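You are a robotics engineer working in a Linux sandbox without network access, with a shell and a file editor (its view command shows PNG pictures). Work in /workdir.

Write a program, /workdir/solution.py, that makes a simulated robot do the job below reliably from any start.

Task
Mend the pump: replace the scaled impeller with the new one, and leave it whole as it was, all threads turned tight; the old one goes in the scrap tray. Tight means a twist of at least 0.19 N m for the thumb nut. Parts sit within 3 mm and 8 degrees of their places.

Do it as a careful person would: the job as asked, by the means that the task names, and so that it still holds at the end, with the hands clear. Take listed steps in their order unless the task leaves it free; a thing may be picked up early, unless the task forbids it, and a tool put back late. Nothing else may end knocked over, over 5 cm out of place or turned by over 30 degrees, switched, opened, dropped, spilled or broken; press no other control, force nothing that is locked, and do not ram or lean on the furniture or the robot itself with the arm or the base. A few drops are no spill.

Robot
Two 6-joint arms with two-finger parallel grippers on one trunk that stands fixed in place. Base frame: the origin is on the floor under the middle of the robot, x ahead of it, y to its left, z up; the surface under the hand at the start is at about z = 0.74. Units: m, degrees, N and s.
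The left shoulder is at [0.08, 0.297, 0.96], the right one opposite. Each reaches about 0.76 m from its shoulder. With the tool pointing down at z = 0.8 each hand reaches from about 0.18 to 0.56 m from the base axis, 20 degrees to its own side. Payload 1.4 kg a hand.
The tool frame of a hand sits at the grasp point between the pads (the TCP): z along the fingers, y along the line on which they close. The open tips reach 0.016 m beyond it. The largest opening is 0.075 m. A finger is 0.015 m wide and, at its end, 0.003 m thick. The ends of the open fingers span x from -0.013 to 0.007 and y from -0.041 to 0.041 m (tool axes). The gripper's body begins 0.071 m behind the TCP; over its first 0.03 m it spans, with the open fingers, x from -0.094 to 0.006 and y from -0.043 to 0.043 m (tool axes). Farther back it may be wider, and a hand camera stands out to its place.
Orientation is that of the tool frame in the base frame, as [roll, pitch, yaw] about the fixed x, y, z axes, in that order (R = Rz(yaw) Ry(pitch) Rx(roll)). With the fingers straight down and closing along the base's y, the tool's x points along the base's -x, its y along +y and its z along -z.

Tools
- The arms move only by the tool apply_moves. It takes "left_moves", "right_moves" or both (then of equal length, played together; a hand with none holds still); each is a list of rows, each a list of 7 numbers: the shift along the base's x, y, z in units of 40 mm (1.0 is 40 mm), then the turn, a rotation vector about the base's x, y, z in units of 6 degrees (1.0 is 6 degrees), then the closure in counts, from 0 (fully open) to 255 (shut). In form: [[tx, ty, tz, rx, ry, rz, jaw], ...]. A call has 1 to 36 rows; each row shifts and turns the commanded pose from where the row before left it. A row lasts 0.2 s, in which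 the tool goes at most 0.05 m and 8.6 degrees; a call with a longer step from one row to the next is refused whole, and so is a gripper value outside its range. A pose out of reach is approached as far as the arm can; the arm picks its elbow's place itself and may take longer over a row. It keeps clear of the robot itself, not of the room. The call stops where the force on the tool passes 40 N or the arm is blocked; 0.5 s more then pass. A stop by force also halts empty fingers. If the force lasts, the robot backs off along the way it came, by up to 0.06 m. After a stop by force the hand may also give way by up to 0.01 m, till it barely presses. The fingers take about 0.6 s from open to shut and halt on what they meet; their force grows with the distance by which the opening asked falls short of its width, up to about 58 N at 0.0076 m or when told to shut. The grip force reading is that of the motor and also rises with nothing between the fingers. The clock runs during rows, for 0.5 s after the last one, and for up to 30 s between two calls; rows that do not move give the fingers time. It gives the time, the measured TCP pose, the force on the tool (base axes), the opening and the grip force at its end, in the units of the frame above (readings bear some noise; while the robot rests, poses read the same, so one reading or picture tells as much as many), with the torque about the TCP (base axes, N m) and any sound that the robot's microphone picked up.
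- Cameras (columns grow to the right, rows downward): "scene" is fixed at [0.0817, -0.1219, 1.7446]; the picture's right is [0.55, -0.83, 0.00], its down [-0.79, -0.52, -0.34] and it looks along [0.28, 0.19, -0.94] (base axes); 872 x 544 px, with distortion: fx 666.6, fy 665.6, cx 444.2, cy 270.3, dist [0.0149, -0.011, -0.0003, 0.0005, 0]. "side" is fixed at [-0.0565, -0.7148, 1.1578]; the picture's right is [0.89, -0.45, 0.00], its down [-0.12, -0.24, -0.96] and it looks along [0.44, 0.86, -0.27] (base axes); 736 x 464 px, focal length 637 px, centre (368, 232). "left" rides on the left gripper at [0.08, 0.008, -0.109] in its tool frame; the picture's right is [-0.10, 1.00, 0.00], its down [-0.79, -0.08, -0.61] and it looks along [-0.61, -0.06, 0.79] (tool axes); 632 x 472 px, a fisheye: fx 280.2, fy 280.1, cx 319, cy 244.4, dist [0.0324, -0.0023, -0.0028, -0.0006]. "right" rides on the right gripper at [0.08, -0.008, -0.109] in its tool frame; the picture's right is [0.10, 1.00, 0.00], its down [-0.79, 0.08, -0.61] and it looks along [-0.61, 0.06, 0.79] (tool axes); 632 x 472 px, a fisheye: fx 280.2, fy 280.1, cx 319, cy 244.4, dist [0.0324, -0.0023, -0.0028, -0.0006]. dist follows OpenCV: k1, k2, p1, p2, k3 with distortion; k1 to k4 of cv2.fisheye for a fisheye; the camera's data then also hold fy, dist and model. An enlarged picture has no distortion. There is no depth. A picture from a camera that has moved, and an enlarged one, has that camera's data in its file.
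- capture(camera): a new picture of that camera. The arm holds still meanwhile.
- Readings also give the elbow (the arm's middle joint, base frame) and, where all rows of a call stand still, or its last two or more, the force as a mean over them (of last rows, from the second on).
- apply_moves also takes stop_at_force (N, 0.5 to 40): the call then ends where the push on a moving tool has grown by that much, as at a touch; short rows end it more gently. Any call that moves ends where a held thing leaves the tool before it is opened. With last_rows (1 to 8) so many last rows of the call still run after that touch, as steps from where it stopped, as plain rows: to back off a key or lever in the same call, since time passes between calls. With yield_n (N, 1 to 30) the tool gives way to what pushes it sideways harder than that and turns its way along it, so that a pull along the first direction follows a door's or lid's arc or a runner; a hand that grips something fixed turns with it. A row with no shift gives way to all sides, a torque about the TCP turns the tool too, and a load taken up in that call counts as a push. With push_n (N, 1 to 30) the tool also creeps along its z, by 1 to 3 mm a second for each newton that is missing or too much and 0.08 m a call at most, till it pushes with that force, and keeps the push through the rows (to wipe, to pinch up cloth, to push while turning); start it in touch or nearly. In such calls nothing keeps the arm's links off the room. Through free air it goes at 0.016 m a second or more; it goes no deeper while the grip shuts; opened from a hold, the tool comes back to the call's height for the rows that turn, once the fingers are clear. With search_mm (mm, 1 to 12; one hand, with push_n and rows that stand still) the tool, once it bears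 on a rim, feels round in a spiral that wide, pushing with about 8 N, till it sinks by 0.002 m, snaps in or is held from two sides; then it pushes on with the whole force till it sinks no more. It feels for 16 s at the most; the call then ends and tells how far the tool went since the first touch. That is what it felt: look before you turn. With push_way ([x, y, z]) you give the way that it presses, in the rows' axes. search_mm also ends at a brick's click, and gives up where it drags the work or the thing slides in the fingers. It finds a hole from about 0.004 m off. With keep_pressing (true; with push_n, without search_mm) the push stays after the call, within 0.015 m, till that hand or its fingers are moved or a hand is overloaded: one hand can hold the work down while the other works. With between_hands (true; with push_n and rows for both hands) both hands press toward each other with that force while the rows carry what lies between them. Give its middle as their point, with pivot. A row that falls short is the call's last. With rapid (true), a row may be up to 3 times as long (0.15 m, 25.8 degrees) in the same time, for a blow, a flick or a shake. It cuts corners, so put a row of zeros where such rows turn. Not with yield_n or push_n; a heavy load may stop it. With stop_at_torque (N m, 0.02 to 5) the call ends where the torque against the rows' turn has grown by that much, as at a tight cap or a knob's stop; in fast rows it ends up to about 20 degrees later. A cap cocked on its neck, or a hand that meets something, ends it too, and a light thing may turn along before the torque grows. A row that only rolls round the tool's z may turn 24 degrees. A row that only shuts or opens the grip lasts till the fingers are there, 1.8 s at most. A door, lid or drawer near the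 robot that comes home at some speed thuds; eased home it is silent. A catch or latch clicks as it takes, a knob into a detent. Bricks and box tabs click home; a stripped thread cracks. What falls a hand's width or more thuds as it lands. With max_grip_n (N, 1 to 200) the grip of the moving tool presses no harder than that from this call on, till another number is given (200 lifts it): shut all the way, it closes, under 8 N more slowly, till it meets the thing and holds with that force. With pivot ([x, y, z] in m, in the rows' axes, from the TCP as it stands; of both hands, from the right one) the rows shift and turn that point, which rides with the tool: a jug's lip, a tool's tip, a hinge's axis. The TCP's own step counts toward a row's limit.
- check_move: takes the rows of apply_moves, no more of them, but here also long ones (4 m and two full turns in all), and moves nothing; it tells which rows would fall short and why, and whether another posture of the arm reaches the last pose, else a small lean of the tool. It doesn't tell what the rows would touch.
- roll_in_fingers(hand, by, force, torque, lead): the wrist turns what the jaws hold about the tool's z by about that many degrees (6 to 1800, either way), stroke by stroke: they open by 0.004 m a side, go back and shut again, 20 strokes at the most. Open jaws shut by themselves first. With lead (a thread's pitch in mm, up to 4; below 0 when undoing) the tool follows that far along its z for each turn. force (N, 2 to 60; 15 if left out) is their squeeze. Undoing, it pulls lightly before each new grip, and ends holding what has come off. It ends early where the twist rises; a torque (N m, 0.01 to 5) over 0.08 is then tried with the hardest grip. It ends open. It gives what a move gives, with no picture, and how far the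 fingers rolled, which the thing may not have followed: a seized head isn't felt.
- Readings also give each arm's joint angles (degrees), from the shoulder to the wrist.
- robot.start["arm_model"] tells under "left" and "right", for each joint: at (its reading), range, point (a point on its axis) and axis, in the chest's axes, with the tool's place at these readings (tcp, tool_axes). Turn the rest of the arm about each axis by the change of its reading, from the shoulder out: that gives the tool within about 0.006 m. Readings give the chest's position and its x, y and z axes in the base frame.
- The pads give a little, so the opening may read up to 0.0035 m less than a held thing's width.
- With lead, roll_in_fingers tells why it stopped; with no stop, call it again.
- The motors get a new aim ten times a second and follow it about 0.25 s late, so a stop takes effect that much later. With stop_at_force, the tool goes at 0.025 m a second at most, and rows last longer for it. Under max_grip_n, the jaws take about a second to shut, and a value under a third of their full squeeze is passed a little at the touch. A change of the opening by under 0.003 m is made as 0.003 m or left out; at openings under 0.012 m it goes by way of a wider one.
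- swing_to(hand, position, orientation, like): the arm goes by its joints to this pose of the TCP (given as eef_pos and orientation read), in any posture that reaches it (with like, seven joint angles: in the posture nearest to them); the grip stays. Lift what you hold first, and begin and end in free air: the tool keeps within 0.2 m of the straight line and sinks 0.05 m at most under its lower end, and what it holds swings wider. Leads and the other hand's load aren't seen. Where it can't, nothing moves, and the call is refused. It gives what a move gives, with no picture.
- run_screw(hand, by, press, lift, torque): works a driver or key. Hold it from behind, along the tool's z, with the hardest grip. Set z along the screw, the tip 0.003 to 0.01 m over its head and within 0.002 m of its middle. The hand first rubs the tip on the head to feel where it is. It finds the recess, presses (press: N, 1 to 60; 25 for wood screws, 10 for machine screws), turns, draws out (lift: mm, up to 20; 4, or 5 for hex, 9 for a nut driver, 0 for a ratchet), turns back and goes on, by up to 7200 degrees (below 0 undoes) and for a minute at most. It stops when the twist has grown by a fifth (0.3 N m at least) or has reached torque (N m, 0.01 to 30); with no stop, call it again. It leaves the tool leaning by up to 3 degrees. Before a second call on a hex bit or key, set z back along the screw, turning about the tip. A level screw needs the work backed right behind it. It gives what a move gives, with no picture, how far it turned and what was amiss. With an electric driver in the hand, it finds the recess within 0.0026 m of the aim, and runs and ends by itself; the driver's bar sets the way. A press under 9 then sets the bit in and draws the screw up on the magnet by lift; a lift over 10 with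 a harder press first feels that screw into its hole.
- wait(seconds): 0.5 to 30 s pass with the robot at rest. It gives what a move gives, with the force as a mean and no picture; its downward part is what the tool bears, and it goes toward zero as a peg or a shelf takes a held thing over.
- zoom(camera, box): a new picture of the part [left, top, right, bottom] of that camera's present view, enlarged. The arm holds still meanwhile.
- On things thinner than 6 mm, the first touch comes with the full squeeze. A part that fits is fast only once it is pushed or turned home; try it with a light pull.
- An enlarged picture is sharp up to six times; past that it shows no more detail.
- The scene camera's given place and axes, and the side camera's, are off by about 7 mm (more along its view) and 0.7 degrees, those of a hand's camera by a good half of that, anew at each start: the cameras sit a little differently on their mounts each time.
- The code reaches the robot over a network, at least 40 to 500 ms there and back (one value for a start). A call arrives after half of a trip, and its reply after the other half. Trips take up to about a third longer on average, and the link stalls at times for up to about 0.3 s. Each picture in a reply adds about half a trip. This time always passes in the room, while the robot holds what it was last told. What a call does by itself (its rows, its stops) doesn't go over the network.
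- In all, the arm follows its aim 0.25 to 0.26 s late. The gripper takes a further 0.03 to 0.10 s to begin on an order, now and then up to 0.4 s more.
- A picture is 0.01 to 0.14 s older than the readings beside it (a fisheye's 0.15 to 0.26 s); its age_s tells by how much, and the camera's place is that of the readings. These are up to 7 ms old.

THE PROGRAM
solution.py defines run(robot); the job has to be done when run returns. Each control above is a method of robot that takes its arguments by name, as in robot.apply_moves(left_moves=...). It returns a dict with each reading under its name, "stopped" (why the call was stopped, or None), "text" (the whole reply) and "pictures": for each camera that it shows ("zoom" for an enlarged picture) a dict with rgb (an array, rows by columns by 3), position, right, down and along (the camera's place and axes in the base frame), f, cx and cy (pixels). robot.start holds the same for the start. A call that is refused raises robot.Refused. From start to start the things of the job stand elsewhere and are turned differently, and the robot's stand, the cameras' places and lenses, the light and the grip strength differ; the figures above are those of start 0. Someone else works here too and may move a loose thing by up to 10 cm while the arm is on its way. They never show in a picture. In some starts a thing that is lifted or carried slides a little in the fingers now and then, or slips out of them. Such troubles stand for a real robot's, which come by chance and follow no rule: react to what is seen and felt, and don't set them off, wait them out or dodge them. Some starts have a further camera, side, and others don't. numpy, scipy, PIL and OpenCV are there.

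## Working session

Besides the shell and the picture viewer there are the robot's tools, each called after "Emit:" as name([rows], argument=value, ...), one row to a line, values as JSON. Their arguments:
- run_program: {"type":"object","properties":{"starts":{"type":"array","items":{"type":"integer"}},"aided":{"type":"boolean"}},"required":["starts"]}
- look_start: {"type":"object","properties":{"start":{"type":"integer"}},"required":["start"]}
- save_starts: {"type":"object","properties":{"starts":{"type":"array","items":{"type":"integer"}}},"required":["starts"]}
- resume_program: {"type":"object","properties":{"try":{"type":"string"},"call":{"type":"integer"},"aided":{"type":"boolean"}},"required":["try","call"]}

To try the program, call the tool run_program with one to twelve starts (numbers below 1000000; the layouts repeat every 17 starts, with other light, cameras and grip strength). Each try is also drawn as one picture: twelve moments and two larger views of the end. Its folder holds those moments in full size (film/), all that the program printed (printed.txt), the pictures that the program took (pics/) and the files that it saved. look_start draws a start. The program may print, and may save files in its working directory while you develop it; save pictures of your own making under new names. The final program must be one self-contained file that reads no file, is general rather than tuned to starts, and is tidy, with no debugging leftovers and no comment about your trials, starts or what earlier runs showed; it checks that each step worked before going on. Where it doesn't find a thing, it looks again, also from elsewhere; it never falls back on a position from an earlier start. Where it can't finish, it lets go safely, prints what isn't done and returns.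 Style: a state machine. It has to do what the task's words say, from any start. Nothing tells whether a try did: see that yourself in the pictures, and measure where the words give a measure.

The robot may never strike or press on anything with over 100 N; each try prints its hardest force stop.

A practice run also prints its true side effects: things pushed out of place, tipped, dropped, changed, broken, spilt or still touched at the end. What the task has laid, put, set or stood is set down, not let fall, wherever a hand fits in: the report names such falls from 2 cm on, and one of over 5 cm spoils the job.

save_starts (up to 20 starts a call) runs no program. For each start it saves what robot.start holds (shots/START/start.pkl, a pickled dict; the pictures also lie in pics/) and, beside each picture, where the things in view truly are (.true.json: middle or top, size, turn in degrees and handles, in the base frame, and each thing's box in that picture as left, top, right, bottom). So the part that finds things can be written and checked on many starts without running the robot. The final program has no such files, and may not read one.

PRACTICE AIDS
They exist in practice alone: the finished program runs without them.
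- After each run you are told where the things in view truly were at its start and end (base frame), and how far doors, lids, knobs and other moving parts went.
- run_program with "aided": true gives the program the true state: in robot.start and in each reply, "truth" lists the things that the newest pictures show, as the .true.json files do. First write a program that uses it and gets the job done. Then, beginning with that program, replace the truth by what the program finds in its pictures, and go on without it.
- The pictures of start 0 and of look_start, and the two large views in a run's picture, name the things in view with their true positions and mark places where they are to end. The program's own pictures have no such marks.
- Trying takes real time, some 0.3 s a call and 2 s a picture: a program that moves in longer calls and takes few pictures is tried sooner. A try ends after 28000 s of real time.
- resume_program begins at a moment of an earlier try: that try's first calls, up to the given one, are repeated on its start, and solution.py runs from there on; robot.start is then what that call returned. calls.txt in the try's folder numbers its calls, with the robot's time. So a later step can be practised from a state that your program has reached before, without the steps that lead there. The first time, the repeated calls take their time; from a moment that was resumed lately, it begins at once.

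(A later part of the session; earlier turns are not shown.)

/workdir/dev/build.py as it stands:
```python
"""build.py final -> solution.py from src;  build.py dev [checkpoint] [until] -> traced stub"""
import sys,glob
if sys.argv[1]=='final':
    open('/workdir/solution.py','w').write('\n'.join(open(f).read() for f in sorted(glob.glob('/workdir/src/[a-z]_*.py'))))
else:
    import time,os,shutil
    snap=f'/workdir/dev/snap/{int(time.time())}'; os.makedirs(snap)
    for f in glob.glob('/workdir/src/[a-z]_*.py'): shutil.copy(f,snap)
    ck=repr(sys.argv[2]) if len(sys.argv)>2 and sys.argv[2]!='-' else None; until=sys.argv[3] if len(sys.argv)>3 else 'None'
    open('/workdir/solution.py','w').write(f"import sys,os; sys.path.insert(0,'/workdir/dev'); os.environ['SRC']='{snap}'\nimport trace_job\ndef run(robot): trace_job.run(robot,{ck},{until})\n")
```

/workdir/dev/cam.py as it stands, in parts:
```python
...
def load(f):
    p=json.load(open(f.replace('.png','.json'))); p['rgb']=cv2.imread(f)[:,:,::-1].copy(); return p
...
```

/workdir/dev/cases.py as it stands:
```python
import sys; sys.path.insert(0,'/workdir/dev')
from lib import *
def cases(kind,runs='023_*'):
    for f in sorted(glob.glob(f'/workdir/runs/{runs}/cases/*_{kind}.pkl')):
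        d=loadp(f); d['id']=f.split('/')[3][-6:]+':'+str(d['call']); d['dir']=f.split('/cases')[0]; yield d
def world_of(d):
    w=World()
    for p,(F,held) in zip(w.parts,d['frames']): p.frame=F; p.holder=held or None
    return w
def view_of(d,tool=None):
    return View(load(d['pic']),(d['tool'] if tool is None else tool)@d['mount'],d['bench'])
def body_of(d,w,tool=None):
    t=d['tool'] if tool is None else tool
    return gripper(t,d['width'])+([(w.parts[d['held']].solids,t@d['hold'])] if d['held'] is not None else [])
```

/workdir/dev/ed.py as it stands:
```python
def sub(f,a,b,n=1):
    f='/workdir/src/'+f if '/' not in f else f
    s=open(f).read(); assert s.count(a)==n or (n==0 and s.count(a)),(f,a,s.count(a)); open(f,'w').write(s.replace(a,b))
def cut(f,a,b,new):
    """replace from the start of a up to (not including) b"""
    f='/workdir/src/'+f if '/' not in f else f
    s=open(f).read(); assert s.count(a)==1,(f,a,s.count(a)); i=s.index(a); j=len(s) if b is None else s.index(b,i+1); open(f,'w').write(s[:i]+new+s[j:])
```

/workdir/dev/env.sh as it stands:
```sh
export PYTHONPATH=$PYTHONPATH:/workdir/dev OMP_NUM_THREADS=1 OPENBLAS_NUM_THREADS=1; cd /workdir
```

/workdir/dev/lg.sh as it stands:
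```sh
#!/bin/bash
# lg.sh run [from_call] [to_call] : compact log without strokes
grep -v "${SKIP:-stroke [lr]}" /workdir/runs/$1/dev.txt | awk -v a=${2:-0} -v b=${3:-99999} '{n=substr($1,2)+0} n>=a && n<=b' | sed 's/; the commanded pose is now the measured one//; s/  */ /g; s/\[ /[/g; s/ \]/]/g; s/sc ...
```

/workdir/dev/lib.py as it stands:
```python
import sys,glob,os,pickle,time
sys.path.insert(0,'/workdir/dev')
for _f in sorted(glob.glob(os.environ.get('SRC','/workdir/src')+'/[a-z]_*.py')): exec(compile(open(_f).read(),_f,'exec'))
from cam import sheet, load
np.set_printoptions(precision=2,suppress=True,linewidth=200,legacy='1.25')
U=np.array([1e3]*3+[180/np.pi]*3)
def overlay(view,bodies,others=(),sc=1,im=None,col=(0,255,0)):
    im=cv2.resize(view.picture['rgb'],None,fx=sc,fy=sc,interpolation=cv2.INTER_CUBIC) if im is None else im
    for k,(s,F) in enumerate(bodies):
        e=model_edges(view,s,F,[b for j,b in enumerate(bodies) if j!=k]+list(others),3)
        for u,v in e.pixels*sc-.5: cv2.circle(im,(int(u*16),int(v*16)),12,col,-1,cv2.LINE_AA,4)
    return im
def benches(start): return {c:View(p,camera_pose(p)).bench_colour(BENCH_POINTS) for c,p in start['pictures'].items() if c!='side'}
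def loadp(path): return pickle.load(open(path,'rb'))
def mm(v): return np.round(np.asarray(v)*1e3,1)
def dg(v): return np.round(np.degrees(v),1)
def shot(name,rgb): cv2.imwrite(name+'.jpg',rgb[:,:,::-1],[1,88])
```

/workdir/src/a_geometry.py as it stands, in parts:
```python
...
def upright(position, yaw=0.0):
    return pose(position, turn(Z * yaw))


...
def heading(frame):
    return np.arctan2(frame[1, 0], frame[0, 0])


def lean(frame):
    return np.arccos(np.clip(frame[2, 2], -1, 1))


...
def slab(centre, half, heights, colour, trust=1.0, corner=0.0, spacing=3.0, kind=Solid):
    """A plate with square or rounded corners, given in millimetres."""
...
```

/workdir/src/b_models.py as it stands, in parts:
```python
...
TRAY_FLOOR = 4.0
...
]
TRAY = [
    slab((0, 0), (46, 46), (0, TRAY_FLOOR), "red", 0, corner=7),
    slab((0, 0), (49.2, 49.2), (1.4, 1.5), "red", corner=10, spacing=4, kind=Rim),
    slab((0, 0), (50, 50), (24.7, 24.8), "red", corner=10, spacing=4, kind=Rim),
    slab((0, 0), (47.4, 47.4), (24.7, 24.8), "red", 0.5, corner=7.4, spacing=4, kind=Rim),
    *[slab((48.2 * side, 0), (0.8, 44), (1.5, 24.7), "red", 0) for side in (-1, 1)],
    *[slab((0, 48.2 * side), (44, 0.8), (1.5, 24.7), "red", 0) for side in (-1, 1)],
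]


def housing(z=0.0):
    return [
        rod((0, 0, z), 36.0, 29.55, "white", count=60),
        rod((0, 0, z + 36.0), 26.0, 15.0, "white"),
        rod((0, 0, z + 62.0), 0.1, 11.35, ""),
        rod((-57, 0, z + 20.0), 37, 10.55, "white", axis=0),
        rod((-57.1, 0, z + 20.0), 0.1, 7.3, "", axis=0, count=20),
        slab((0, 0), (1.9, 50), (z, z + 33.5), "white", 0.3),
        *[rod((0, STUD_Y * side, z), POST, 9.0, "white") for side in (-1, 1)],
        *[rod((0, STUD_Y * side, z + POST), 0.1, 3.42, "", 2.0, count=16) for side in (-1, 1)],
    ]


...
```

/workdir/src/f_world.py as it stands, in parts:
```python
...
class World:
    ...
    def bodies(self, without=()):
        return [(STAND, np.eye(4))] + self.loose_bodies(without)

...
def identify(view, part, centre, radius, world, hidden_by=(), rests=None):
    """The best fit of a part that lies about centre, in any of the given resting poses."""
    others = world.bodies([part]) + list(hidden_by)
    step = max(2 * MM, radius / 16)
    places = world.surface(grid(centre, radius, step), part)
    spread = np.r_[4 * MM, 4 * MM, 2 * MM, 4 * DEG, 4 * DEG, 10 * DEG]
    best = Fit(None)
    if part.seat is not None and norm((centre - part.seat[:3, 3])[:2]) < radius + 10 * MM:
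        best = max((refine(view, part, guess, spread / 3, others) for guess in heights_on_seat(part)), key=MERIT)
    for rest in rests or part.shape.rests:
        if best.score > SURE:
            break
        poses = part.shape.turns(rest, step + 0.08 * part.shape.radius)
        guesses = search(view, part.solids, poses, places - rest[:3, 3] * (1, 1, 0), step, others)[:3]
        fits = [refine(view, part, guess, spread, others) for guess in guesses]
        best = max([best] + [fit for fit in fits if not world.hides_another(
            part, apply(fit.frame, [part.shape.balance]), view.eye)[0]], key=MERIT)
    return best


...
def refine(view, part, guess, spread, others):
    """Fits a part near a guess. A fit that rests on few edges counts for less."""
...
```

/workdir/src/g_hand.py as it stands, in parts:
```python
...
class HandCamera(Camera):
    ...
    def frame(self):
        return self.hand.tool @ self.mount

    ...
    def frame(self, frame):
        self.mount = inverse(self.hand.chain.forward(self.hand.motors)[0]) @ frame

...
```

```bash
cd /workdir; . dev/env.sh; cat > /tmp/t.py <<'E'
from cases import *
import lib
def tray(fh,oh,oz,ih,iz):
    return [slab((0,0),(45,45),(0,4),"red",0,corner=7),
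      slab((0,0),(fh,fh),(0.2,.3),"red",corner=9.5,spacing=4,kind=Rim),
      slab((0,0),(oh,oh),(oz,oz+.1),"red",corner=9.5,spacing=4,kind=Rim),
      *([slab((0,0),(ih,ih),(iz,iz+.1),"red",0.5,corner=7.5,spacing=4,kind=Rim)] if ih else []),
      *[slab((47.4*s,0),(.6,42),(1,24),"red",0) for s in(-1,1)],*[slab((0,47.4*s),(42,.6),(1,24),"red",0) for s in(-1,1)]]
for p in [(47.4,48.2,24.9,0,0),(47.5,49.2,24,46.5,24.5),(47.5,49.5,23.5,47,24.8),(47.5,49,24.5,0,0),(47,48.5,24.5,0,0),(47.5,48.7,24.5,46,24.5)]:
  out=[]
  for d in cases('spot'):
    if d['part']!=0: continue
    w=world_of(d); v=view_of(d); part=w.tray; part.solids=tray(*p); others=w.bodies([part])+body_of(d,w)
    g=upright(part.frame[:3,3]*(1,1,0),heading(part.frame))
    f=refine(v,part,g,np.r_[4*MM,4*MM,2*MM,.7*DEG,.7*DEG,5*DEG],others)
    out.append(f'{f.score:.2f} {mm(f.frame[:3,3])} {dg(lean(f.frame))}')
  print(p,out)
E
time python /tmp/t.py
```

```text
(47.4, 48.2, 24.9, 0, 0) ['0.87 [ 29.6 148.1  -0.2] 0.2', '0.77 [ -1.8 170.5   1.1] 0.3', '0.83 [ 30.9 143.5  -0.4] 0.2', '0.85 [ 30.6 144.2  -0.7] 0.4']
(47.5, 49.2, 24, 46.5, 24.5) ['0.68 [ 29.4 146.    1.6] 0.2', '0.80 [ -2.8 171.3   1.7] 0.1', '0.75 [ 29.1 145.    0.8] 0.1', '0.80 [ 28.7 145.7   0.6] 0.2']
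(47.5, 49.5, 23.5, 47, 24.8) ['0.71 [ 30.3 146.2   1.4] 0.1', '0.67 [ -2.1 171.1   1.6] 0.3', '0.71 [ 29.7 144.5   0.7] 0.2', '0.71 [ 29.4 145.2   0.4] 0.2']
(47.5, 49, 24.5, 0, 0) ['0.87 [ 29.3 146.1   1.3] 0.1', '0.79 [  0.  170.   -0.4] 0.4', '0.88 [ 32.6 142.3  -2. ] 0.3', '0.86 [ 32.3 143.   -2.3] 0.4']
(47, 48.5, 24.5, 0, 0) ['0.85 [ 30.4 148.3  -0.5] 0.2', '0.80 [ -1.3 170.4   0.9] 0.5', '0.87 [ 31.6 143.   -0.9] 0.3', '0.88 [ 31.3 143.7  -1.1] 0.3']
(47.5, 48.7, 24.5, 46, 24.5) ['0.80 [ 28.3 145.8   2.2] 0.2', '0.82 [ -4.  171.7   2.6] 0.2', '0.87 [ 27.9 145.9   1.8] 0.2', '0.89 [ 27.7 146.4   1.4] 0.3']
real	0m19.221s
user	0m17.815s
sys	0m0.643s
```

```bash
cd /workdir; . dev/env.sh; python - <<'E'
from ed import *
cut('b_models.py','TRAY = [','\n\ndef housing','''TRAY = [
    slab((0, 0), (45, 45), (0, TRAY_FLOOR), "red", 0, corner=7),
    slab((0, 0), (47, 47), (0.2, 0.3), "red", corner=9.5, spacing=4, kind=Rim),
    slab((0, 0), (48.5, 48.5), (24.5, 24.6), "red", corner=9.5, spacing=4, kind=Rim),
    *[slab((47.4 * side, 0), (0.6, 42), (1, 24), "red", 0) for side in (-1, 1)],
    *[slab((0, 47.4 * side), (42, 0.6), (1, 24), "red", 0) for side in (-1, 1)],
]
''')
sub('f_world.py','''    spread = np.r_[4 * MM, 4 * MM, 2 * MM, 4 * DEG, 4 * DEG, 10 * DEG]
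''','''    tilt = 4 * DEG if part.shape.grips else 0.5 * DEG
    spread = np.r_[4 * MM, 4 * MM, 2 * MM, tilt, tilt, 10 * DEG]
''')
E
python dev/build.py dev; python -c "import lib; print('ok')"
```

```text
ok
```

Emit:
run_program(starts=[0,1,3,7], aided=true)

```text
start 0: the program ran to its end; ended at 883 s after 470 calls; force stops 0; side effects: none; picture: runs/024_start0/film.png
truly, at the start (base frame, m): new impeller middle [0.281, -0.008, 0.752], turned 148.0 degrees; pump housing middle [0.446, 0.095, 0.851], turned -90.0 degrees; thumb nut middle [0.46, 0.149, 0.864], turned -90.0 degrees; thumb nut middle [0.46, 0.041, 0.864], turned -90.0 degrees; scaled impeller middle [0.46, 0.095, 0.839], turned -90.0 degrees; pump scrap top [0.46, 0.263, 0.744], turned -92.0 degrees; green plug middle [0.371, -0.249, 0.748], turned 0.0 degrees; blue plug middle [0.327, -0.234, 0.748], turned 0.0 degrees; white plug middle [0.283, -0.269, 0.748], turned 0.0 degrees; red plug middle [0.239, -0.224, 0.748], turned 0.0 degrees; yellow plug middle [0.195, -0.254, 0.748], turned 0.0 degrees; scrap tray middle [0.46, 0.263, 0.752], turned -92.0 degrees; bearing ring middle [0.495, 0.4, 0.746], turned 90.0 degrees; wiring chart middle [0.744, -0.45, 0.873], turned -90.0 degrees; strainer basket middle [0.575, 0.392, 0.767], turned -65.0 degrees; leaflet middle [0.672, 0.006, 0.873], turned -92.0 degrees
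truly, at the end (base frame, m): new impeller middle [0.46, 0.095, 0.839], turned 179.0 degrees; pump housing middle [0.447, 0.095, 0.851], turned -90.0 degrees; thumb nut middle [0.46, 0.149, 0.864], turned -177.0 degrees; thumb nut middle [0.46, 0.041, 0.864], turned -138.0 degrees; scaled impeller middle [0.458, 0.263, 0.756], turned -46.0 degrees; pump scrap top [0.46, 0.263, 0.744], turned -92.0 degrees; white plug middle [0.283, -0.269, 0.748], turned 0.0 degrees; yellow plug middle [0.195, -0.254, 0.748], turned 0.0 degrees; red plug middle [0.239, -0.224, 0.748], turned 0.0 degrees; blue plug middle [0.327, -0.234, 0.748], turned 0.0 degrees; green plug middle [0.371, -0.249, 0.748], turned 0.0 degrees; bearing ring middle [0.495, 0.4, 0.746], turned 90.0 degrees; short spray arm middle [0.56, 0.477, 0.753], turned -1.0 degrees; scrap tray middle [0.46, 0.263, 0.752], turned -92.0 degrees; strainer basket middle [0.575, 0.392, 0.767], turned -65.0 degrees

start 1: the program ran to its end; ended at 2960 s after 1406 calls; force stops 0; side effects: none; picture: runs/024_start1/film.png
truly, at the start (base frame, m): new impeller middle [0.522, -0.301, 0.752], turned -95.0 degrees; pump housing middle [0.446, -0.105, 0.851], turned -90.0 degrees; thumb nut middle [0.46, -0.051, 0.864], turned -90.0 degrees; thumb nut middle [0.46, -0.159, 0.864], turned -90.0 degrees; scaled impeller middle [0.46, -0.105, 0.839], turned -90.0 degrees; pump scrap top [0.491, 0.042, 0.744], turned -110.0 degrees; bearing ring middle [0.495, 0.2, 0.746], turned 90.0 degrees; red plug middle [0.239, -0.424, 0.748], turned 0.0 degrees; blue plug middle [0.327, -0.434, 0.748], turned 0.0 degrees; short spray arm middle [0.56, 0.277, 0.753], turned -1.0 degrees; yellow plug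 middle [0.195, -0.454, 0.748], turned 0.0 degrees; strainer basket middle [0.575, 0.192, 0.767], turned -65.0 degrees; green plug middle [0.371, -0.449, 0.748], turned 0.0 degrees; white plug middle [0.283, -0.469, 0.748], turned 0.0 degrees; scrap tray middle [0.491, 0.042, 0.752], turned -110.0 degrees; filter cylinder middle [0.665, 0.195, 0.774], turned -90.0 degrees
truly, at the end (base frame, m): new impeller middle [0.46, -0.105, 0.839], turned -90.0 degrees; pump housing middle [0.447, -0.105, 0.851], turned -90.0 degrees; thumb nut middle [0.46, -0.051, 0.864], turned -121.0 degrees; thumb nut middle [0.46, -0.159, 0.864], turned -89.0 degrees; scaled impeller middle [0.497, 0.043, 0.756], turned -126.0 degrees; pump scrap top [0.491, 0.042, 0.744], turned -110.0 degrees; white plug middle [0.283, -0.469, 0.748], turned 0.0 degrees; yellow plug middle [0.195, -0.454, 0.748], turned 0.0 degrees; red plug middle [0.239, -0.424, 0.748], turned 0.0 degrees; blue plug middle [0.327, -0.434, 0.748], turned 0.0 degrees; green plug middle [0.371, -0.449, 0.748], turned 0.0 degrees

start 3: the program ran to its end; ended at 1148 s after 572 calls; force stops 1, the hardest at 40 N; side effects: none; picture: runs/024_start3/film.png
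truly, at the start (base frame, m): new impeller middle [0.36, -0.129, 0.752], turned -86.0 degrees; pump housing middle [0.446, -0.055, 0.851], turned -90.0 degrees; thumb nut middle [0.46, -0.001, 0.864], turned -90.0 degrees; thumb nut middle [0.46, -0.109, 0.864], turned -90.0 degrees; scaled impeller middle [0.46, -0.055, 0.839], turned -90.0 degrees; pump scrap top [0.46, 0.113, 0.744], turned -92.0 degrees; scrap tray middle [0.46, 0.113, 0.752], turned -92.0 degrees; red plug middle [0.239, -0.374, 0.748], turned 0.0 degrees; blue plug middle [0.327, -0.384, 0.748], turned 0.0 degrees; green plug middle [0.371, -0.399, 0.748], turned 0.0 degrees; white plug middle [0.283, -0.419, 0.748], turned 0.0 degrees; yellow plug middle [0.195, -0.404, 0.748], turned 0.0 degrees; bearing ring middle [0.495, 0.25, 0.746], turned 90.0 degrees; strainer basket middle [0.575, 0.242, 0.767], turned -65.0 degrees
truly, at the end (base frame, m): new impeller middle [0.46, -0.055, 0.839], turned -91.0 degrees; pump housing middle [0.447, -0.055, 0.851], turned -90.0 degrees; thumb nut middle [0.46, -0.001, 0.864], turned 37.0 degrees; thumb nut middle [0.479, -0.093, 0.83], turned -146.0 degrees; scaled impeller middle [0.462, 0.114, 0.756], turned -61.0 degrees; pump scrap top [0.46, 0.113, 0.744], turned -92.0 degrees; white plug middle [0.283, -0.419, 0.748], turned 0.0 degrees; yellow plug middle [0.195, -0.404, 0.748], turned 0.0 degrees; red plug middle [0.239, -0.374, 0.748], turned 0.0 degrees; blue plug middle [0.327, -0.384, 0.748], turned 0.0 degrees; green plug middle [0.371, -0.399, 0.748], turned 0.0 degrees; bearing ring middle [0.495, 0.25, 0.746], turned 90.0 degrees; short spray arm middle [0.56, 0.327, 0.753], turned -1.0 degrees

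start 7: the program ran to its end; ended at 1297 s after 678 calls; force stops 0; side effects: none; picture: runs/024_start7/film.png
truly, at the start (base frame, m): new impeller middle [0.396, -0.261, 0.752], turned -33.0 degrees; pump housing middle [0.446, -0.055, 0.851], turned -90.0 degrees; thumb nut middle [0.46, -0.001, 0.864], turned -90.0 degrees; thumb nut middle [0.46, -0.109, 0.864], turned -90.0 degrees; scaled impeller middle [0.46, -0.055, 0.839], turned -90.0 degrees; pump scrap top [0.491, 0.087, 0.744], turned 98.0 degrees; scrap tray middle [0.491, 0.087, 0.752], turned 98.0 degrees; red plug middle [0.239, -0.374, 0.748], turned 0.0 degrees; blue plug middle [0.327, -0.384, 0.748], turned 0.0 degrees; green plug middle [0.371, -0.399, 0.748], turned 0.0 degrees; white plug middle [0.283, -0.419, 0.748], turned 0.0 degrees; yellow plug middle [0.195, -0.404, 0.748], turned 0.0 degrees; bearing ring middle [0.495, 0.25, 0.746], turned 90.0 degrees; strainer basket middle [0.575, 0.242, 0.767], turned -65.0 degrees; leaflet middle [0.698, -0.112, 0.873], turned -100.0 degrees
truly, at the end (base frame, m): new impeller middle [0.46, -0.055, 0.839], turned -1.0 degrees; pump housing middle [0.447, -0.054, 0.851], turned -90.0 degrees; thumb nut middle [0.46, -0.001, 0.864], turned -156.0 degrees; thumb nut middle [0.589, -0.084, 0.748], turned 88.0 degrees; scaled impeller middle [0.494, 0.087, 0.756], turned -67.0 degrees; pump scrap top [0.491, 0.087, 0.744], turned 98.0 degrees; scrap tray middle [0.491, 0.087, 0.752], turned 98.0 degrees; leaflet middle [0.699, -0.112, 0.873], turned -100.0 degrees; bearing ring middle [0.495, 0.25, 0.746], turned 90.0 degrees; strainer basket middle [0.575, 0.242, 0.767], turned -65.0 degrees; blue plug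 middle [0.327, -0.384, 0.748], turned 0.0 degrees; filter cylinder middle [0.665, 0.245, 0.774], turned -90.0 degrees; green plug middle [0.371, -0.399, 0.748], turned 0.0 degrees; red plug middle [0.239, -0.374, 0.748], turned 0.0 degrees; short spray arm middle [0.56, 0.327, 0.753], turned -1.0 degrees; white plug middle [0.283, -0.419, 0.748], turned 0.0 degrees
```

```bash
cd /workdir; for r in 024_start0 024_start1 024_start3 024_start7; do echo == $r; grep -E "STEP|PRINT|!!" runs/$r/dev.txt | grep -v "RECOVER cpu" | sed 's/; the commanded pose is now the measured one//; s/ cpu.*//; s/STEP //' | cut -c1-100 | awk '{printf "%s | ", $0} END {print ""}' | cut -c1-2300; done
```

```text
== 024_start0
c0 t0 0 FIND_PUMP | c4 t5 1 FIND_PARTS | c7 t5 2 CALIBRATE | c30 t58 3 UNSCREW_NUT | c73 t163 4 UNSCREW_NUT | c116 t266 5 LIFT_HOUSING | c133 t286 6 SCRAP_OLD | c150 t308 PRINT SCRAP_OLD: the scrap tray is not where it was | c150 t308 8 FIND_PARTS | c153 t315 9 SCRAP_OLD | c156 t321 PRINT SCRAP_OLD: the scrap tray is not where it was | c156 t321 11 FIND_PARTS | c159 t328 12 SCRAP_OLD | c162 t334 PRINT SCRAP_OLD: the scrap tray is not where it was | c162 t334 14 FIND_PARTS | c165 t341 15 SCRAP_OLD | c168 t348 PRINT SCRAP_OLD: the scrap tray is not where it was | c168 t348 17 FIND_PARTS | c171 t355 18 SCRAP_OLD | c174 t361 PRINT SCRAP_OLD: the scrap tray is not where it was | c174 t361 20 FIND_PARTS | c177 t368 21 SCRAP_OLD | c180 t374 PRINT SCRAP_OLD: the scrap tray is not where it was | c180 t374 23 FIND_PARTS | c183 t381 24 SCRAP_OLD | c192 t397 25 FIT_NEW | c222 t432 26 FIT_HOUSING | c253 t469 27 START_NUT | c278 t498 28 TIGHTEN_NUT | c325 t613 29 START_NUT | c331 t623 PRINT START_NUT: the fingers did not close on the thumb nut | c332 t624 31 FIND_PARTS | c335 t629 32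 TIGHTEN_NUT | c342 t642    !! stopped in row 6 (left hand): the held thing left the tool None | c342 t642 PRINT TIGHTEN_NUT: stopped in row 6 (left hand): the held thing left the tool | c343 t644 34 TIGHTEN_NUT | c350 t654    !! stopped in row 6 (left hand): the held thing left the tool None | c350 t654 PRINT TIGHTEN_NUT: stopped in row 6 (left hand): the held thing left the tool | c351 t655 36 TIGHTEN_NUT | c358 t665    !! stopped in row 6 (left hand): the held thing left the tool None | c358 t665 PRINT TIGHTEN_NUT: stopped in row 6 (left hand): the held thing left the tool | c359 t666 38 TIGHTEN_NUT | c365 t676    !! stopped in row 6 (left hand): the held thing left the tool None | c365 t676 PRINT TIGHTEN_NUT: stopped in row 6 (left hand): the held thing left the tool | c366 t677 40 TIGHTEN_NUT | c376 t689 41 START_NUT | c408 t746 42 TIGHTEN_NUT | c456 t862 43 TIGHTEN_NUT | c466 t874 44 INSPECT | c466 t874 45 FIND_PARTS | 
== 024_start1
c0 t0 0 FIND_PUMP | c4 t5 1 FIND_PARTS | c7 t5 2 CALIBRATE | c28 t54 3 UNSCREW_NUT | c70 t165 4 UNSCREW_NUT | c112 t272 5 LIFT_HOUSING | c127 t291 6 SCRAP_OLD | c151 t326 7 FIT_NEW | c153 t331 PRINT FIT_NEW: the new impeller is not where it was | c154 t342 9 FIND_PARTS | c157 t347 10 FIT_NEW | c179 t381 11 FIT_HOUSING | c209 t417 12 START_NUT | c235 t458    !! stopped in row 3 (right hand): it sank and bears again, or is held from two sides No | c242 t466 13 TIGHTEN_NUT | c286 t584 14 START_NUT | c303 t621    !! stopped in row 3 (right hand): it sank and bears again, or is held from two sides No | c310 t628 15 TIGHTEN_NUT | c348 t736 16 TIGHTEN_NUT | c360 t751 17 INSPECT | c360 t751 18 FIND_PARTS | c415 t864 PRINT FIND_PARTS: a part is not to be seen | c416 t874 20 FIND_PARTS | c470 t983 PRINT FIND_PARTS: a part is not to be seen | c471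 t993 22 FIND_PARTS | c525 t1104 PRINT FIND_PARTS: a part is not to be seen | c526 t1114 24 FIND_PARTS | c580 t1223 PRINT FIND_PARTS: a part is not to be seen | c581 t1233 26 FIND_PARTS | c635 t1340 PRINT FIND_PARTS: a part is not to be seen | c636 t1350 28 FIND_PARTS | c690 t1461 PRINT FIND_PARTS: a part is not to be seen | c691 t1471 30 FIND_PARTS | c745 t1581 PRINT FIND_PARTS: a part is not to be seen | c746 t1591 32 FIND_PARTS | c800 t1699 PRINT FIND_PARTS: a part is not to be seen | c801 t1708 34 FIND_PARTS | c855 t1814 PRINT FIND_PARTS: a part is not to be seen | c856 t1824 36 FIND_PARTS | c910 t1928 PRINT FIND_PARTS: a part is not to be seen | c911 t1937 38 FIND_PARTS | c965 t2036 PRINT FIND_PARTS: a part is not to be seen | c966 t2045 40 FIND_PARTS | c1020 t2144 PRINT FIND_PARTS: a part is not to be seen | c1021 t2153 42 FIND_PARTS | c1075 t2253 PRINT FIND_PARTS: a part is not to be seen | c1076 t2263 44 FIND_PARTS | c1130 t2367 PRINT FIND_PARTS: a part is not to be seen | c1131 t2377 46 FIND_PARTS | c1185 t2483 PRINT FIND_PARTS: a part is not to be seen | c1186 t2493 48 FIND_PARTS | c1240 t2598 PRINT FIND_PARTS: a part is not to be seen | c1241 t2608 50 FIND_PARTS | c1295 t2713 PRINT FIND_PARTS: a part is not to be seen | c1296 t2722 52 FIND_PARTS | c1350 t2831 PRINT FIND_PARTS: a part is not to be seen | c1351 t2840 54 FIND_PARTS | c1405 t2947 PRINT FIND_PARTS: a part is not to be seen | c1406 t2960 PRINT Not done: the
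== 024_start3
c0 t0 0 FIND_PUMP | c4 t7 1 FIND_PARTS | c7 t7 2 CALIBRATE | c30 t66 3 UNSCREW_NUT | c75 t184 4 UNSCREW_NUT | c117 t291 5 LIFT_HOUSING | c132 t312 6 SCRAP_OLD | c149 t343    !! stopped in row 2 (left hand): the force on the tool passed its limit at 40 N (the re | c149 t343 PRINT SCRAP_OLD: stopped in row 2 (left hand): the force on the tool passed its limit at 4 | c153 t345 8 SCRAP_OLD | c176 t381 9 FIT_NEW | c209 t428 10 FIT_HOUSING | c211 t434 PRINT FIT_HOUSING: the housing is not where it was | c212 t465 12 FIND_PARTS | c215 t470 13 FIT_HOUSING | c244 t532 14 START_NUT | c285 t595 PRINT START_NUT: the thumb nut does not go on | c285 t595 16 START_NUT | c310 t624 17 TIGHTEN_NUT | c370 t758 18 START_NUT | c433 t897 PRINT START_NUT: the thumb nut does not go on | c433 t897 20 TIGHTEN_NUT | c447 t919 21 START_NUT | c449 t923 PRINT START_NUT: the thumb nut cannot be made out in the fingers | c450 t926 23 FIND_PARTS | c453 t932 24 TIGHTEN_NUT | c460 t949 PRINT TIGHTEN_NUT: the fingers did not close on the thumb nut | c461 t951 26 FIND_PARTS | c464 t955 27 TIGHTEN_NUT | c471 t970    !! stopped in row 4 (right hand): the held thing left the tool None | c471 t970 PRINT TIGHTEN_NUT: stopped in row 4 (right hand): the held thing left the tool | c472 t972 29 TIGHTEN_NUT | c479 t983    !! stopped in row 6 (right hand): the held thing left the tool None | c479 t983 PRINT TIGHTEN_NUT: stopped in row 6 (right hand): the held thing left the tool | c480 t984 31 TIGHTEN_NUT | c487 t996 PRINT TIGHTEN_NUT: the fingers did not close on the thumb nut | c488 t997 33 FIND_PARTS | c491 t1002 34 TIGHTEN_NUT | c498 t1018    !! stopped in row 6 (right hand): the held thing left the tool None | c498 t1018 PRINT TIGHTEN_NUT: stopped in row 6 (right hand): the held thing left the tool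 | c499 t1019 36 TIGHTEN_NUT | c506 t1031    !! stopped in row 6 (right hand): the held thing left the tool None | c506 t1031 PRINT TIGHTEN_NUT: stopped in row 6 (right hand): the held thing left the tool | c507 t1033 38 TIGHTEN_NUT | c513 t1044    !! stopped in row 6 (right hand): the held thing left the tool None | c513 t1044 PRINT TIGHTEN_NUT: stopped in row 6 (right hand): the held thing left the tool | c514 t1046 40 TIGHTEN_NUT | c520 t1056    !! stopped in row 6 (right hand): the held thing left the too
== 024_start7
c0 t0 0 FIND_PUMP | c4 t7 1 FIND_PARTS | c7 t7 2 CALIBRATE | c30 t65 3 UNSCREW_NUT | c72 t179 4 UNSCREW_NUT | c114 t291 5 LIFT_HOUSING | c129 t312 6 SCRAP_OLD | c148 t348 7 FIT_NEW | c181 t391 8 FIT_HOUSING | c211 t448 9 START_NUT | c266 t540 PRINT START_NUT: the thumb nut does not go on | c266 t540 11 START_NUT | c285 t558 PRINT START_NUT: the thumb nut does not go on | c285 t558 13 START_NUT | c304 t577 PRINT START_NUT: the thumb nut does not go on | c304 t577 15 START_NUT | c323 t596 PRINT START_NUT: the thumb nut does not go on | c323 t596 17 START_NUT | c349 t639 PRINT START_NUT: the thumb nut does not go on | c349 t639 19 START_NUT | c380 t687 PRINT START_NUT: the thumb nut does not go on | c380 t687 21 START_NUT | c411 t734 PRINT START_NUT: the thumb nut does not go on | c411 t734 23 START_NUT | c470 t860 PRINT START_NUT: the thumb nut does not go on | c470 t860 25 START_NUT | c492 t902 26 TIGHTEN_NUT | c538 t1028 27 START_NUT | c564 t1056 PRINT START_NUT: the thumb nut does not go on | c564 t1056 29 TIGHTEN_NUT | c565 t1060    !! None thud | c575 t1071 30 START_NUT | c577 t1075 PRINT START_NUT: the thumb nut cannot be made out in the fingers | c578 t1077 32 FIND_PARTS | c581 t1083 33 TIGHTEN_NUT | c593 t1101 34 START_NUT | c595 t1107 PRINT START_NUT: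 there is no way to take the thumb nut | c596 t1126 36 TIGHTEN_NUT | c607 t1142 37 START_NUT | c607 t1142 PRINT START_NUT: there is no way to take the thumb nut | c608 t1158 39 TIGHTEN_NUT | c615 t1170 PRINT TIGHTEN_NUT: the fingers did not close on the thumb nut | c616 t1172 41 FIND_PARTS | c619 t1176 42 TIGHTEN_NUT | c626 t1190    !! stopped in row 5 (right hand): the held thing left the tool None | c626 t1190 PRINT TIGHTEN_NUT: stopped in row 5 (right hand): the held thing left the tool | c627 t1191 44 TIGHTEN_NUT | c642 t1214 45 START_NUT | c642 t1214 PRINT START_NUT: there is no way to take the thumb nut | c643 t1230 47 TIGHTEN_NUT | c655 t1247 48 START_NUT | c655 t1247 PRINT START_NUT: there is no way to take the thumb nut | c656 t1263 50 TIGHTEN_NUT | c663 t1272 PRINT TIGHTEN_NUT: the fingers did not close on the thumb nut | c664 t1274 52 FIND_PARTS | c669 t1275 53 TIGHTEN_NUT | c676 t1294 PRINT TIGHTEN_NUT: the fingers did not close on the thumb nut | c678 t1297 PRINT Not done: the thumb nuts are no
```

```bash
cd /workdir; dev/lg.sh 024_start7 211 330 | cut -c1-150
```

```text
c211 spot housing 0.95 n 349 [0. -0. 80.] lean 0.0 yaw -0.0 TRUE [-14. 0. 80.] tilt 0 yaw 0.0
c211 STEP 9 START_NUT cpu 41
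c213 spot nut 1.00 n 90 [-119.1 113.3 0.5] lean 0.4 yaw -74.9 TRUE [-118. 112. 0.] tilt 0 yaw -26.0
c218 pick r nut True tip [-116.2 117. 2.] yaw 60.7 p 15.1 w 24.8 F [-1. 1. 2.] plan [-119.3 116.2 7.6]
c220 hold 1.00 n 82 [-3.9 49.3 146.2] lean 0.9 yaw -90.1 rel [3. 0.1 7.] TRUE [-4. 49. 146.] tilt 1 yaw -40.0
c221 sight r True 0.86 n 544 [-0.1 -1. -0.3 -0. -0.1 -0.]
c224 sight r True 0.85 n 505 [0.8 -0.3 0.3 -0. 0. -0.2]
c225 hold 1.00 n 82 [-0.6 52.9 132.9] lean 0.2 yaw -90.0 rel [3. 0.1 7.2] TRUE [-1. 53. 133.] tilt 0 yaw -40.0
c234 align [1.3 55.3 135.7] lean 0.9 yaw -89.9
c236 feel [2.4 55.9 124.2] lean 2.9 yaw -89.8 tip [5.7 59.2 126.9] yaw 45.7 p 17.9 w 24.6 F [-7. -5. 7.]
c237 sight r True 0.85 n 501 [0.3 1.1 2.8 0.1 -0.2 -0.1]
c238 hold 0.99 n 81 [2.9 57.1 127.] lean 2.6 yaw -89.9 rel [2.8 0.1 7.2] TRUE [2. 57. 126.] tilt 3 yaw -40.0
c241 sight r True 0.87 n 492 [-0.1 0.1 -1.1 0. 0.1 0.1]
c242 hold 1.00 n 81 [-7.3 50.4 130.1] lean 2.2 yaw -89.9 rel [2.8 0.1 7.1] TRUE [-7. 51. 130.] tilt 2 yaw -40.0
c254 align [2.5 55.1 134.1] lean 0.5 yaw -90.0
c256 feel [3.8 56.2 124.5] lean 2.8 yaw -90.4 tip [7.2 59.5 127.2] yaw 45.2 p 18.4 w 24.6 F [-6. -5. 8.]
c257 sight r True 0.86 n 501 [1.3 -0.3 2.6 0. -0.2 -0.3]
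c258 hold 0.99 n 81 [5.1 55.9 127.1] lean 2.8 yaw -90.7 rel [2.8 0.1 7.1] TRUE [4. 56. 126.] tilt 3 yaw -41.0
c261 sight r True 0.85 n 538 [-0.1 0.6 -1.1 -0.1 0.1 0.]
c262 hold 1.00 n 81 [-2.3 56.6 142.3] lean 0.9 yaw -89.9 rel [2.8 0.1 7.1] TRUE [-2. 57. 142.] tilt 1 yaw -40.0
c265 sight r True 0.87 n 531 [-0.1 1.2 0.6 0. 0. 0.1]
c266 hold 1.00 n 81 [1. 59.3 146.4] lean 1.8 yaw -90.3 rel [2.8 0.1 7.1] TRUE [1. 59. 146.] tilt 2 yaw -40.0
c266 insert TROUBLE [1. 59.3 146.4] lean 1.8 yaw -90.3 tip [4.5 62.6 149.] yaw 45.3 p 17.6 w 24.6 F [3. 3. 2.]
c266 PRINT START_NUT: the nut does not go on
c266 STEP 10 RECOVER cpu 50
c266 STEP 11 START_NUT cpu 50
c268 hold 1.00 n 81 [1.4 54.7 156.8] lean 1.3 yaw -90.3 rel [2.8 0.1 7.1] TRUE [1. 55. 156.] tilt 1 yaw -40.0
c269 sight r True 0.85 n 526 [-0.1 0.1 -0.4 0.1 0.1 -0.]
c272 sight r True 0.86 n 525 [0.4 0.3 0.6 0.1 -0. -0.1]
c273 hold 1.00 n 81 [1.8 56.4 143.6] lean 1.4 yaw -90.2 rel [2.9 0.1 7.1] TRUE [2. 57. 143.] tilt 1 yaw -40.0
c276 sight r True 0.85 n 528 [0.2 0.4 -0.1 -0.1 0. -0.]
c277 hold 1.00 n 81 [0.4 55.7 137.7] lean 0.5 yaw -90.2 rel [2.9 0.1 7.1] TRUE [0. 56. 137.] tilt 1 yaw -40.0
c280 sight r True 0.86 n 530 [0.5 0.3 0.3 0. 0. -0.1]
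c281 hold 1.00 n 81 [1.7 56.6 140.2] lean 0.8 yaw -90.2 rel [2.9 0.1 7.1] TRUE [1. 57. 140.] tilt 1 yaw -40.0
c284 sight r True 0.85 n 524 [0.3 0.1 0.2 -0. 0. -0.1]
c285 hold 1.00 n 81 [-0.1 56.5 136.6] lean 0.8 yaw -90.0 rel [2.9 0.1 7.1] TRUE [0. 57. 137.] tilt 1 yaw -40.0
c285 insert TROUBLE [-0.1 56.5 136.6] lean 0.8 yaw -90.0 tip [3.4 59.9 139.] yaw 45.6 p 16.5 w 24.6 F [10. 8. 1.]
c285 PRINT START_NUT: the nut does not go on
c285 STEP 12 RECOVER cpu 55
c285 STEP 13 START_NUT cpu 55
c287 hold 1.00 n 81 [-0.9 54.2 151.2] lean 0.5 yaw -90.0 rel [2.8 0.1 7.1] TRUE [-1. 54. 151.] tilt 1 yaw -40.0
c288 sight r True 0.85 n 527 [0.3 -0.3 0. 0.1 0. -0.1]
c291 sight r True 0.85 n 526 [0.1 -0.1 -0.1 -0.1 0.1 -0.]
c292 hold 1.00 n 81 [2.2 55.8 142.1] lean 1.2 yaw -90.5 rel [2.8 0.1 7.2] TRUE [2. 56. 142.] tilt 1 yaw -40.0
c295 sight r True 0.85 n 529 [0.2 0.6 0.3 -0. -0. -0.]
c296 hold 1.00 n 81 [1.1 56. 141.5] lean 0.8 yaw -90.4 rel [2.8 0.1 7.1] TRUE [1. 56. 141.] tilt 1 yaw -40.0
c299 sight r True 0.86 n 529 [0.2 0.7 0.5 0. 0. -0.]
c300 hold 1.00 n 81 [-0.4 55. 136.4] lean 0.3 yaw -90.4 rel [2.9 0.1 7.1] TRUE [-1. 55. 136.] tilt 0 yaw -40.0
c303 sight r True 0.85 n 527 [0.2 0.6 0.5 0.1 0. -0.]
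c304 hold 1.00 n 81 [0. 55.6 137.4] lean 0.3 yaw -90.4 rel [2.9 0.1 7.1] TRUE [0. 56. 138.] tilt 0 yaw -40.0
c304 insert TROUBLE [0. 55.6 137.4] lean 0.3 yaw -90.4 tip [3.5 59. 139.9] yaw 45.2 p 16.2 w 24.6 F [2. 2. 0.]
c304 PRINT START_NUT: the nut does not go on
c304 STEP 14 RECOVER cpu 60
c304 STEP 15 START_NUT cpu 60
c306 hold 1.00 n 81 [-0.5 53.7 148.5] lean 0.2 yaw -90.7 rel [2.9 0.1 7.1] TRUE [-2. 55. 149.] tilt 0 yaw -40.0
c307 sight r True 0.87 n 540 [-0.9 0.9 0.2 0. 0. 0.1]
c310 sight r True 0.84 n 528 [0.6 0.1 0.7 0. -0. -0.1]
c311 hold 1.00 n 81 [1. 55.9 137.8] lean 0.6 yaw -90.6 rel [2.9 0.1 7.1] TRUE [1. 56. 138.] tilt 1 yaw -40.0
c314 sight r True 0.84 n 529 [0.7 0. 0.6 0. -0. -0.2]
c315 hold 1.00 n 81 [2. 55.7 139.9] lean 0.8 yaw -90.7 rel [2.9 0.1 7.1] TRUE [2. 56. 140.] tilt 1 yaw -40.0
c318 sight r True 0.85 n 530 [0.7 -0. 0.5 0. -0. -0.1]
c319 hold 1.00 n 81 [2.1 55.5 138.6] lean 0.8 yaw -90.7 rel [2.9 0.1 7.1] TRUE [2. 56. 139.] tilt 1 yaw -40.0
c322 sight r True 0.86 n 531 [0.7 0.2 0.6 0. -0. -0.1]
c323 hold 1.00 n 81 [1.6 55. 140.2] lean 0.7 yaw -90.7 rel [2.9 0.1 7.1] TRUE [1. 55. 140.] tilt 1 yaw -40.0
c323 insert TROUBLE [1.6 55. 140.2] lean 0.7 yaw -90.7 tip [5.2 58.3 142.7] yaw 44.9 p 16.6 w 24.6 F [5. 4. 1.]
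c323 PRINT START_NUT: the nut does not go on
c323 STEP 16 RECOVER cpu 65
c323 STEP 17 START_NUT cpu 65
c325 hold 1.00 n 81 [-0.5 54. 151.3] lean 0.4 yaw -90.4 rel [2.8 0.1 7.1] TRUE [-1. 54. 151.] tilt 0 yaw -40.0
c326 sight r True 0.86 n 530 [0.1 -0.8 -0.1 -0. 0. -0.1]
c329 sight r True 0.85 n 524 [0.2 1. 1. 0.1 -0. -0.]
c330 hold 1.00 n 81 [2.5 57.7 144.] lean 1.3 yaw -90.4 rel [2.8 0.1 7.1] TRUE [2. 58. 144.] tilt 1 yaw -40.0
```

```bash
cd /workdir; . dev/env.sh; cat dev/calls.py; python - <<'E'
import pickle
for r in ('024_start7','024_start3','024_start1','024_start0'):
    L=pickle.load(open(f'runs/{r}/calls.pkl','rb'))
    for i,(c,n,kw,rep) in enumerate(L):
        if 'search_mm' in kw:
            t=[l for l in rep['text'].split('\n') if not l.startswith(('left_','right_','chest','t:','truth')) and 'joints allow' not in l]
            print(r[4:],c,round(rep['t']-L[i-1][3].get('t',0),1),' / '.join(t)[:260])
E
python dev/calls.py 024_start7 221 241
```

```text
"""calls.py run first last : one line per call, with tip height etc."""
import sys,pickle,numpy as np
np.set_printoptions(precision=1,suppress=True,linewidth=200,legacy='1.25')
L=pickle.load(open(f'/workdir/runs/{sys.argv[1]}/calls.pkl','rb'))
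for c,n,kw,r in L:
    if int(sys.argv[2])<=c<=int(sys.argv[3]) and n not in('zoom','capture'):
        h='left' if 'left_moves' in kw or kw.get('hand')=='left' else 'right'; m=np.array(kw.get(h+'_moves',[[0]*7]))
        print(c,h[0],len(m),'d',m[:,:3].sum(0)*40,m[:,3:6].sum(0)*6,'j',int(m[-1,6]),{k:v for k,v in kw.items() if 'moves' not in k} or '','->',np.array(r[h+'_eef_pos'])*1e3,'F',np.array(r[h+'_force']),'T',r[h+'_wrist_torque'][2],'w',r[h+'_width'],(r.get('stopped') or '')[:60],r.get('heard') or '')
start7 203 20.6 the right tool went since the first touch: [0.0002, -0.0002, -0.0004]
start7 236 17.6 the right tool went since the first touch: [0.0003, 0.0004, 0.0003]
start7 256 17.8 the right tool went since the first touch: [0.0004, 0.0003, 0.0003]
start7 339 17.8 the right tool went since the first touch: [0.0003, 0.0003, 0.0004]
start7 378 17.7 the right tool went since the first touch: [0.0003, 0.0003, 0.0003]
start7 405 17.9 the right tool went since the first touch: [0.0003, 0.0002, 0.0004]
start7 426 17.8 the right tool went since the first touch: [0.0002, 0.0002, 0.0004]
start7 438 17.5 the right tool went since the first touch: [0.0003, 0.0002, 0.0004]
start7 448 17.6 the right tool went since the first touch: [-0.0001, 0.0003, 0.0001]
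start7 468 17.8 the right tool went since the first touch: [0.0, 0.0002, 0.0]
start7 485 17.7 the right tool went since the first touch: [0.0, -0.0001, -0.0001]
start3 236 20.7 the right tool went since the first touch: [-0.0002, 0.0, -0.0004] / stops so far: 1, the hardest at 40 N
start3 271 17.8 the right tool went since the first touch: [0.0001, 0.0001, 0.0002] / stops so far: 1, the hardest at 40 N
start3 392 17.8 the right tool went since the first touch: [0.0004, 0.0001, 0.0003] / stops so far: 1, the hardest at 40 N
start3 403 17.4 the right tool went since the first touch: [0.0002, 0.0003, 0.0004] / stops so far: 1, the hardest at 40 N
start3 421 17.6 the right tool went since the first touch: [0.0002, 0.0002, 0.0004] / stops so far: 1, the hardest at 40 N
start3 431 17.7 the right tool went since the first touch: [0.0004, 0.0003, 0.0004] / stops so far: 1, the hardest at 40 N
start1 235 12.1 the right tool went since the first touch: [-0.0001, 0.0017, -0.0053] / stopped in row 3 (right hand): it sank and bears again, or is held from two sides; the commanded pose is now the measured one
start1 303 15.7 the right tool went since the first touch: [-0.0008, 0.001, -0.0054] / stopped in row 3 (right hand): it sank and bears again, or is held from two sides; the commanded pose is now the measured one
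start0 401 17.9 the right tool went since the first touch: [0.0, 0.0, -0.0003]
222 r 1 d [-1.8  8.6 -9.6] [-1.5  1.1  0.8] j 255  -> [458.2   3.5 901.4] F [-9.1 -8.6 -2.5] T 0.07 w 0.0246  
223 r 1 d [ 2.5  1.9 -0.9] [ 0.9 -1.1  0. ] j 255  -> [459.6   5.6 895.1] F [0.8 0.5 0.7] T 0.0 w 0.0246  
226 r 1 d [0.3 3.3 0.3] [1.  0.1 0.2] j 255  -> [459.2   6.4 895.5] F [ 2.9  2.6 -0.2] T -0.02 w 0.0246  
227 r 1 d [2.  1.5 0.3] [ 0.4 -0.5  0. ] j 255  -> [461.    8.6 895.7] F [-0.8 -1.  -1.5] T -0.02 w 0.0246  
228 r 1 d [-1.3 -1.  -0.2] [-0.2  0.3  0. ] j 255  -> [461.5   8.9 893.8] F [-3.5 -3.6 -1.1] T 0.03 w 0.0246  
229 r 1 d [ 0.4 -2.5 -0.2] [-0.7 -0.2 -0.2] j 255  -> [460.4   7.9 894. ] F [-10.4  -9.3  -3.7] T 0.02 w 0.0246  
230 r 1 d [1.4 1.1 0.2] [ 0.3 -0.3 -0. ] j 255  -> [461.4   8.7 895.4] F [ 3.2  1.2 -0.8] T 0.02 w 0.0246  
231 r 1 d [-1.7 -1.3 -0.3] [-0.3  0.4  0. ] j 255  -> [460.    7.5 894.8] F [-6.3 -4.3 -1.4] T 0.07 w 0.0246  
232 r 1 d [2.  1.5 0.3] [ 0.4 -0.5 -0. ] j 255  -> [462.6   9.4 897.7] F [6.  4.5 0.6] T 0.05 w 0.0246  
233 r 1 d [-2.5 -1.9 -0.4] [-0.4  0.6 -0. ] j 255  -> [460.5   7.9 896.9] F [7.6 5.2 2.2] T 0.06 w 0.0246  
234 r 1 d [1.7 1.3 0.3] [ 0.3 -0.4  0. ] j 255  -> [461.3   8.6 898.6] F [5.2 3.7 1.8] T 0.07 w 0.0246  
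235 r 1 d [ -1.3  -1.  -18.8] [-1.4  1.8 -0. ] j 255  -> [461.4   8.5 888.1] F [-10.6  -8.3  -1.7] T -0.01 w 0.0246  
236 r 3 d [0. 0. 0.] [0. 0. 0.] j 255 {'push_n': 6, 'push_way': [0, 0, -1], 'search_mm': 3} -> [462.2   8.3 887.2] F [-7.3 -5.4  7.3] T -0.09 w 0.0246  
239 r 1 d [ -6.7 -10.6  44.2] [-1.2  3.1 -0.4] j 255  -> [445.2  -5.2 896.8] F [-1.7 -1.1 -1.6] T 0.04 w 0.0246  
240 r 1 d [8.6 6.4 1.3] [ 2.2 -3.  -0. ] j 255  -> [454.7   1.5 891.9] F [-0.7 -0.1 -1.5] T 0.05 w 0.0246  
```

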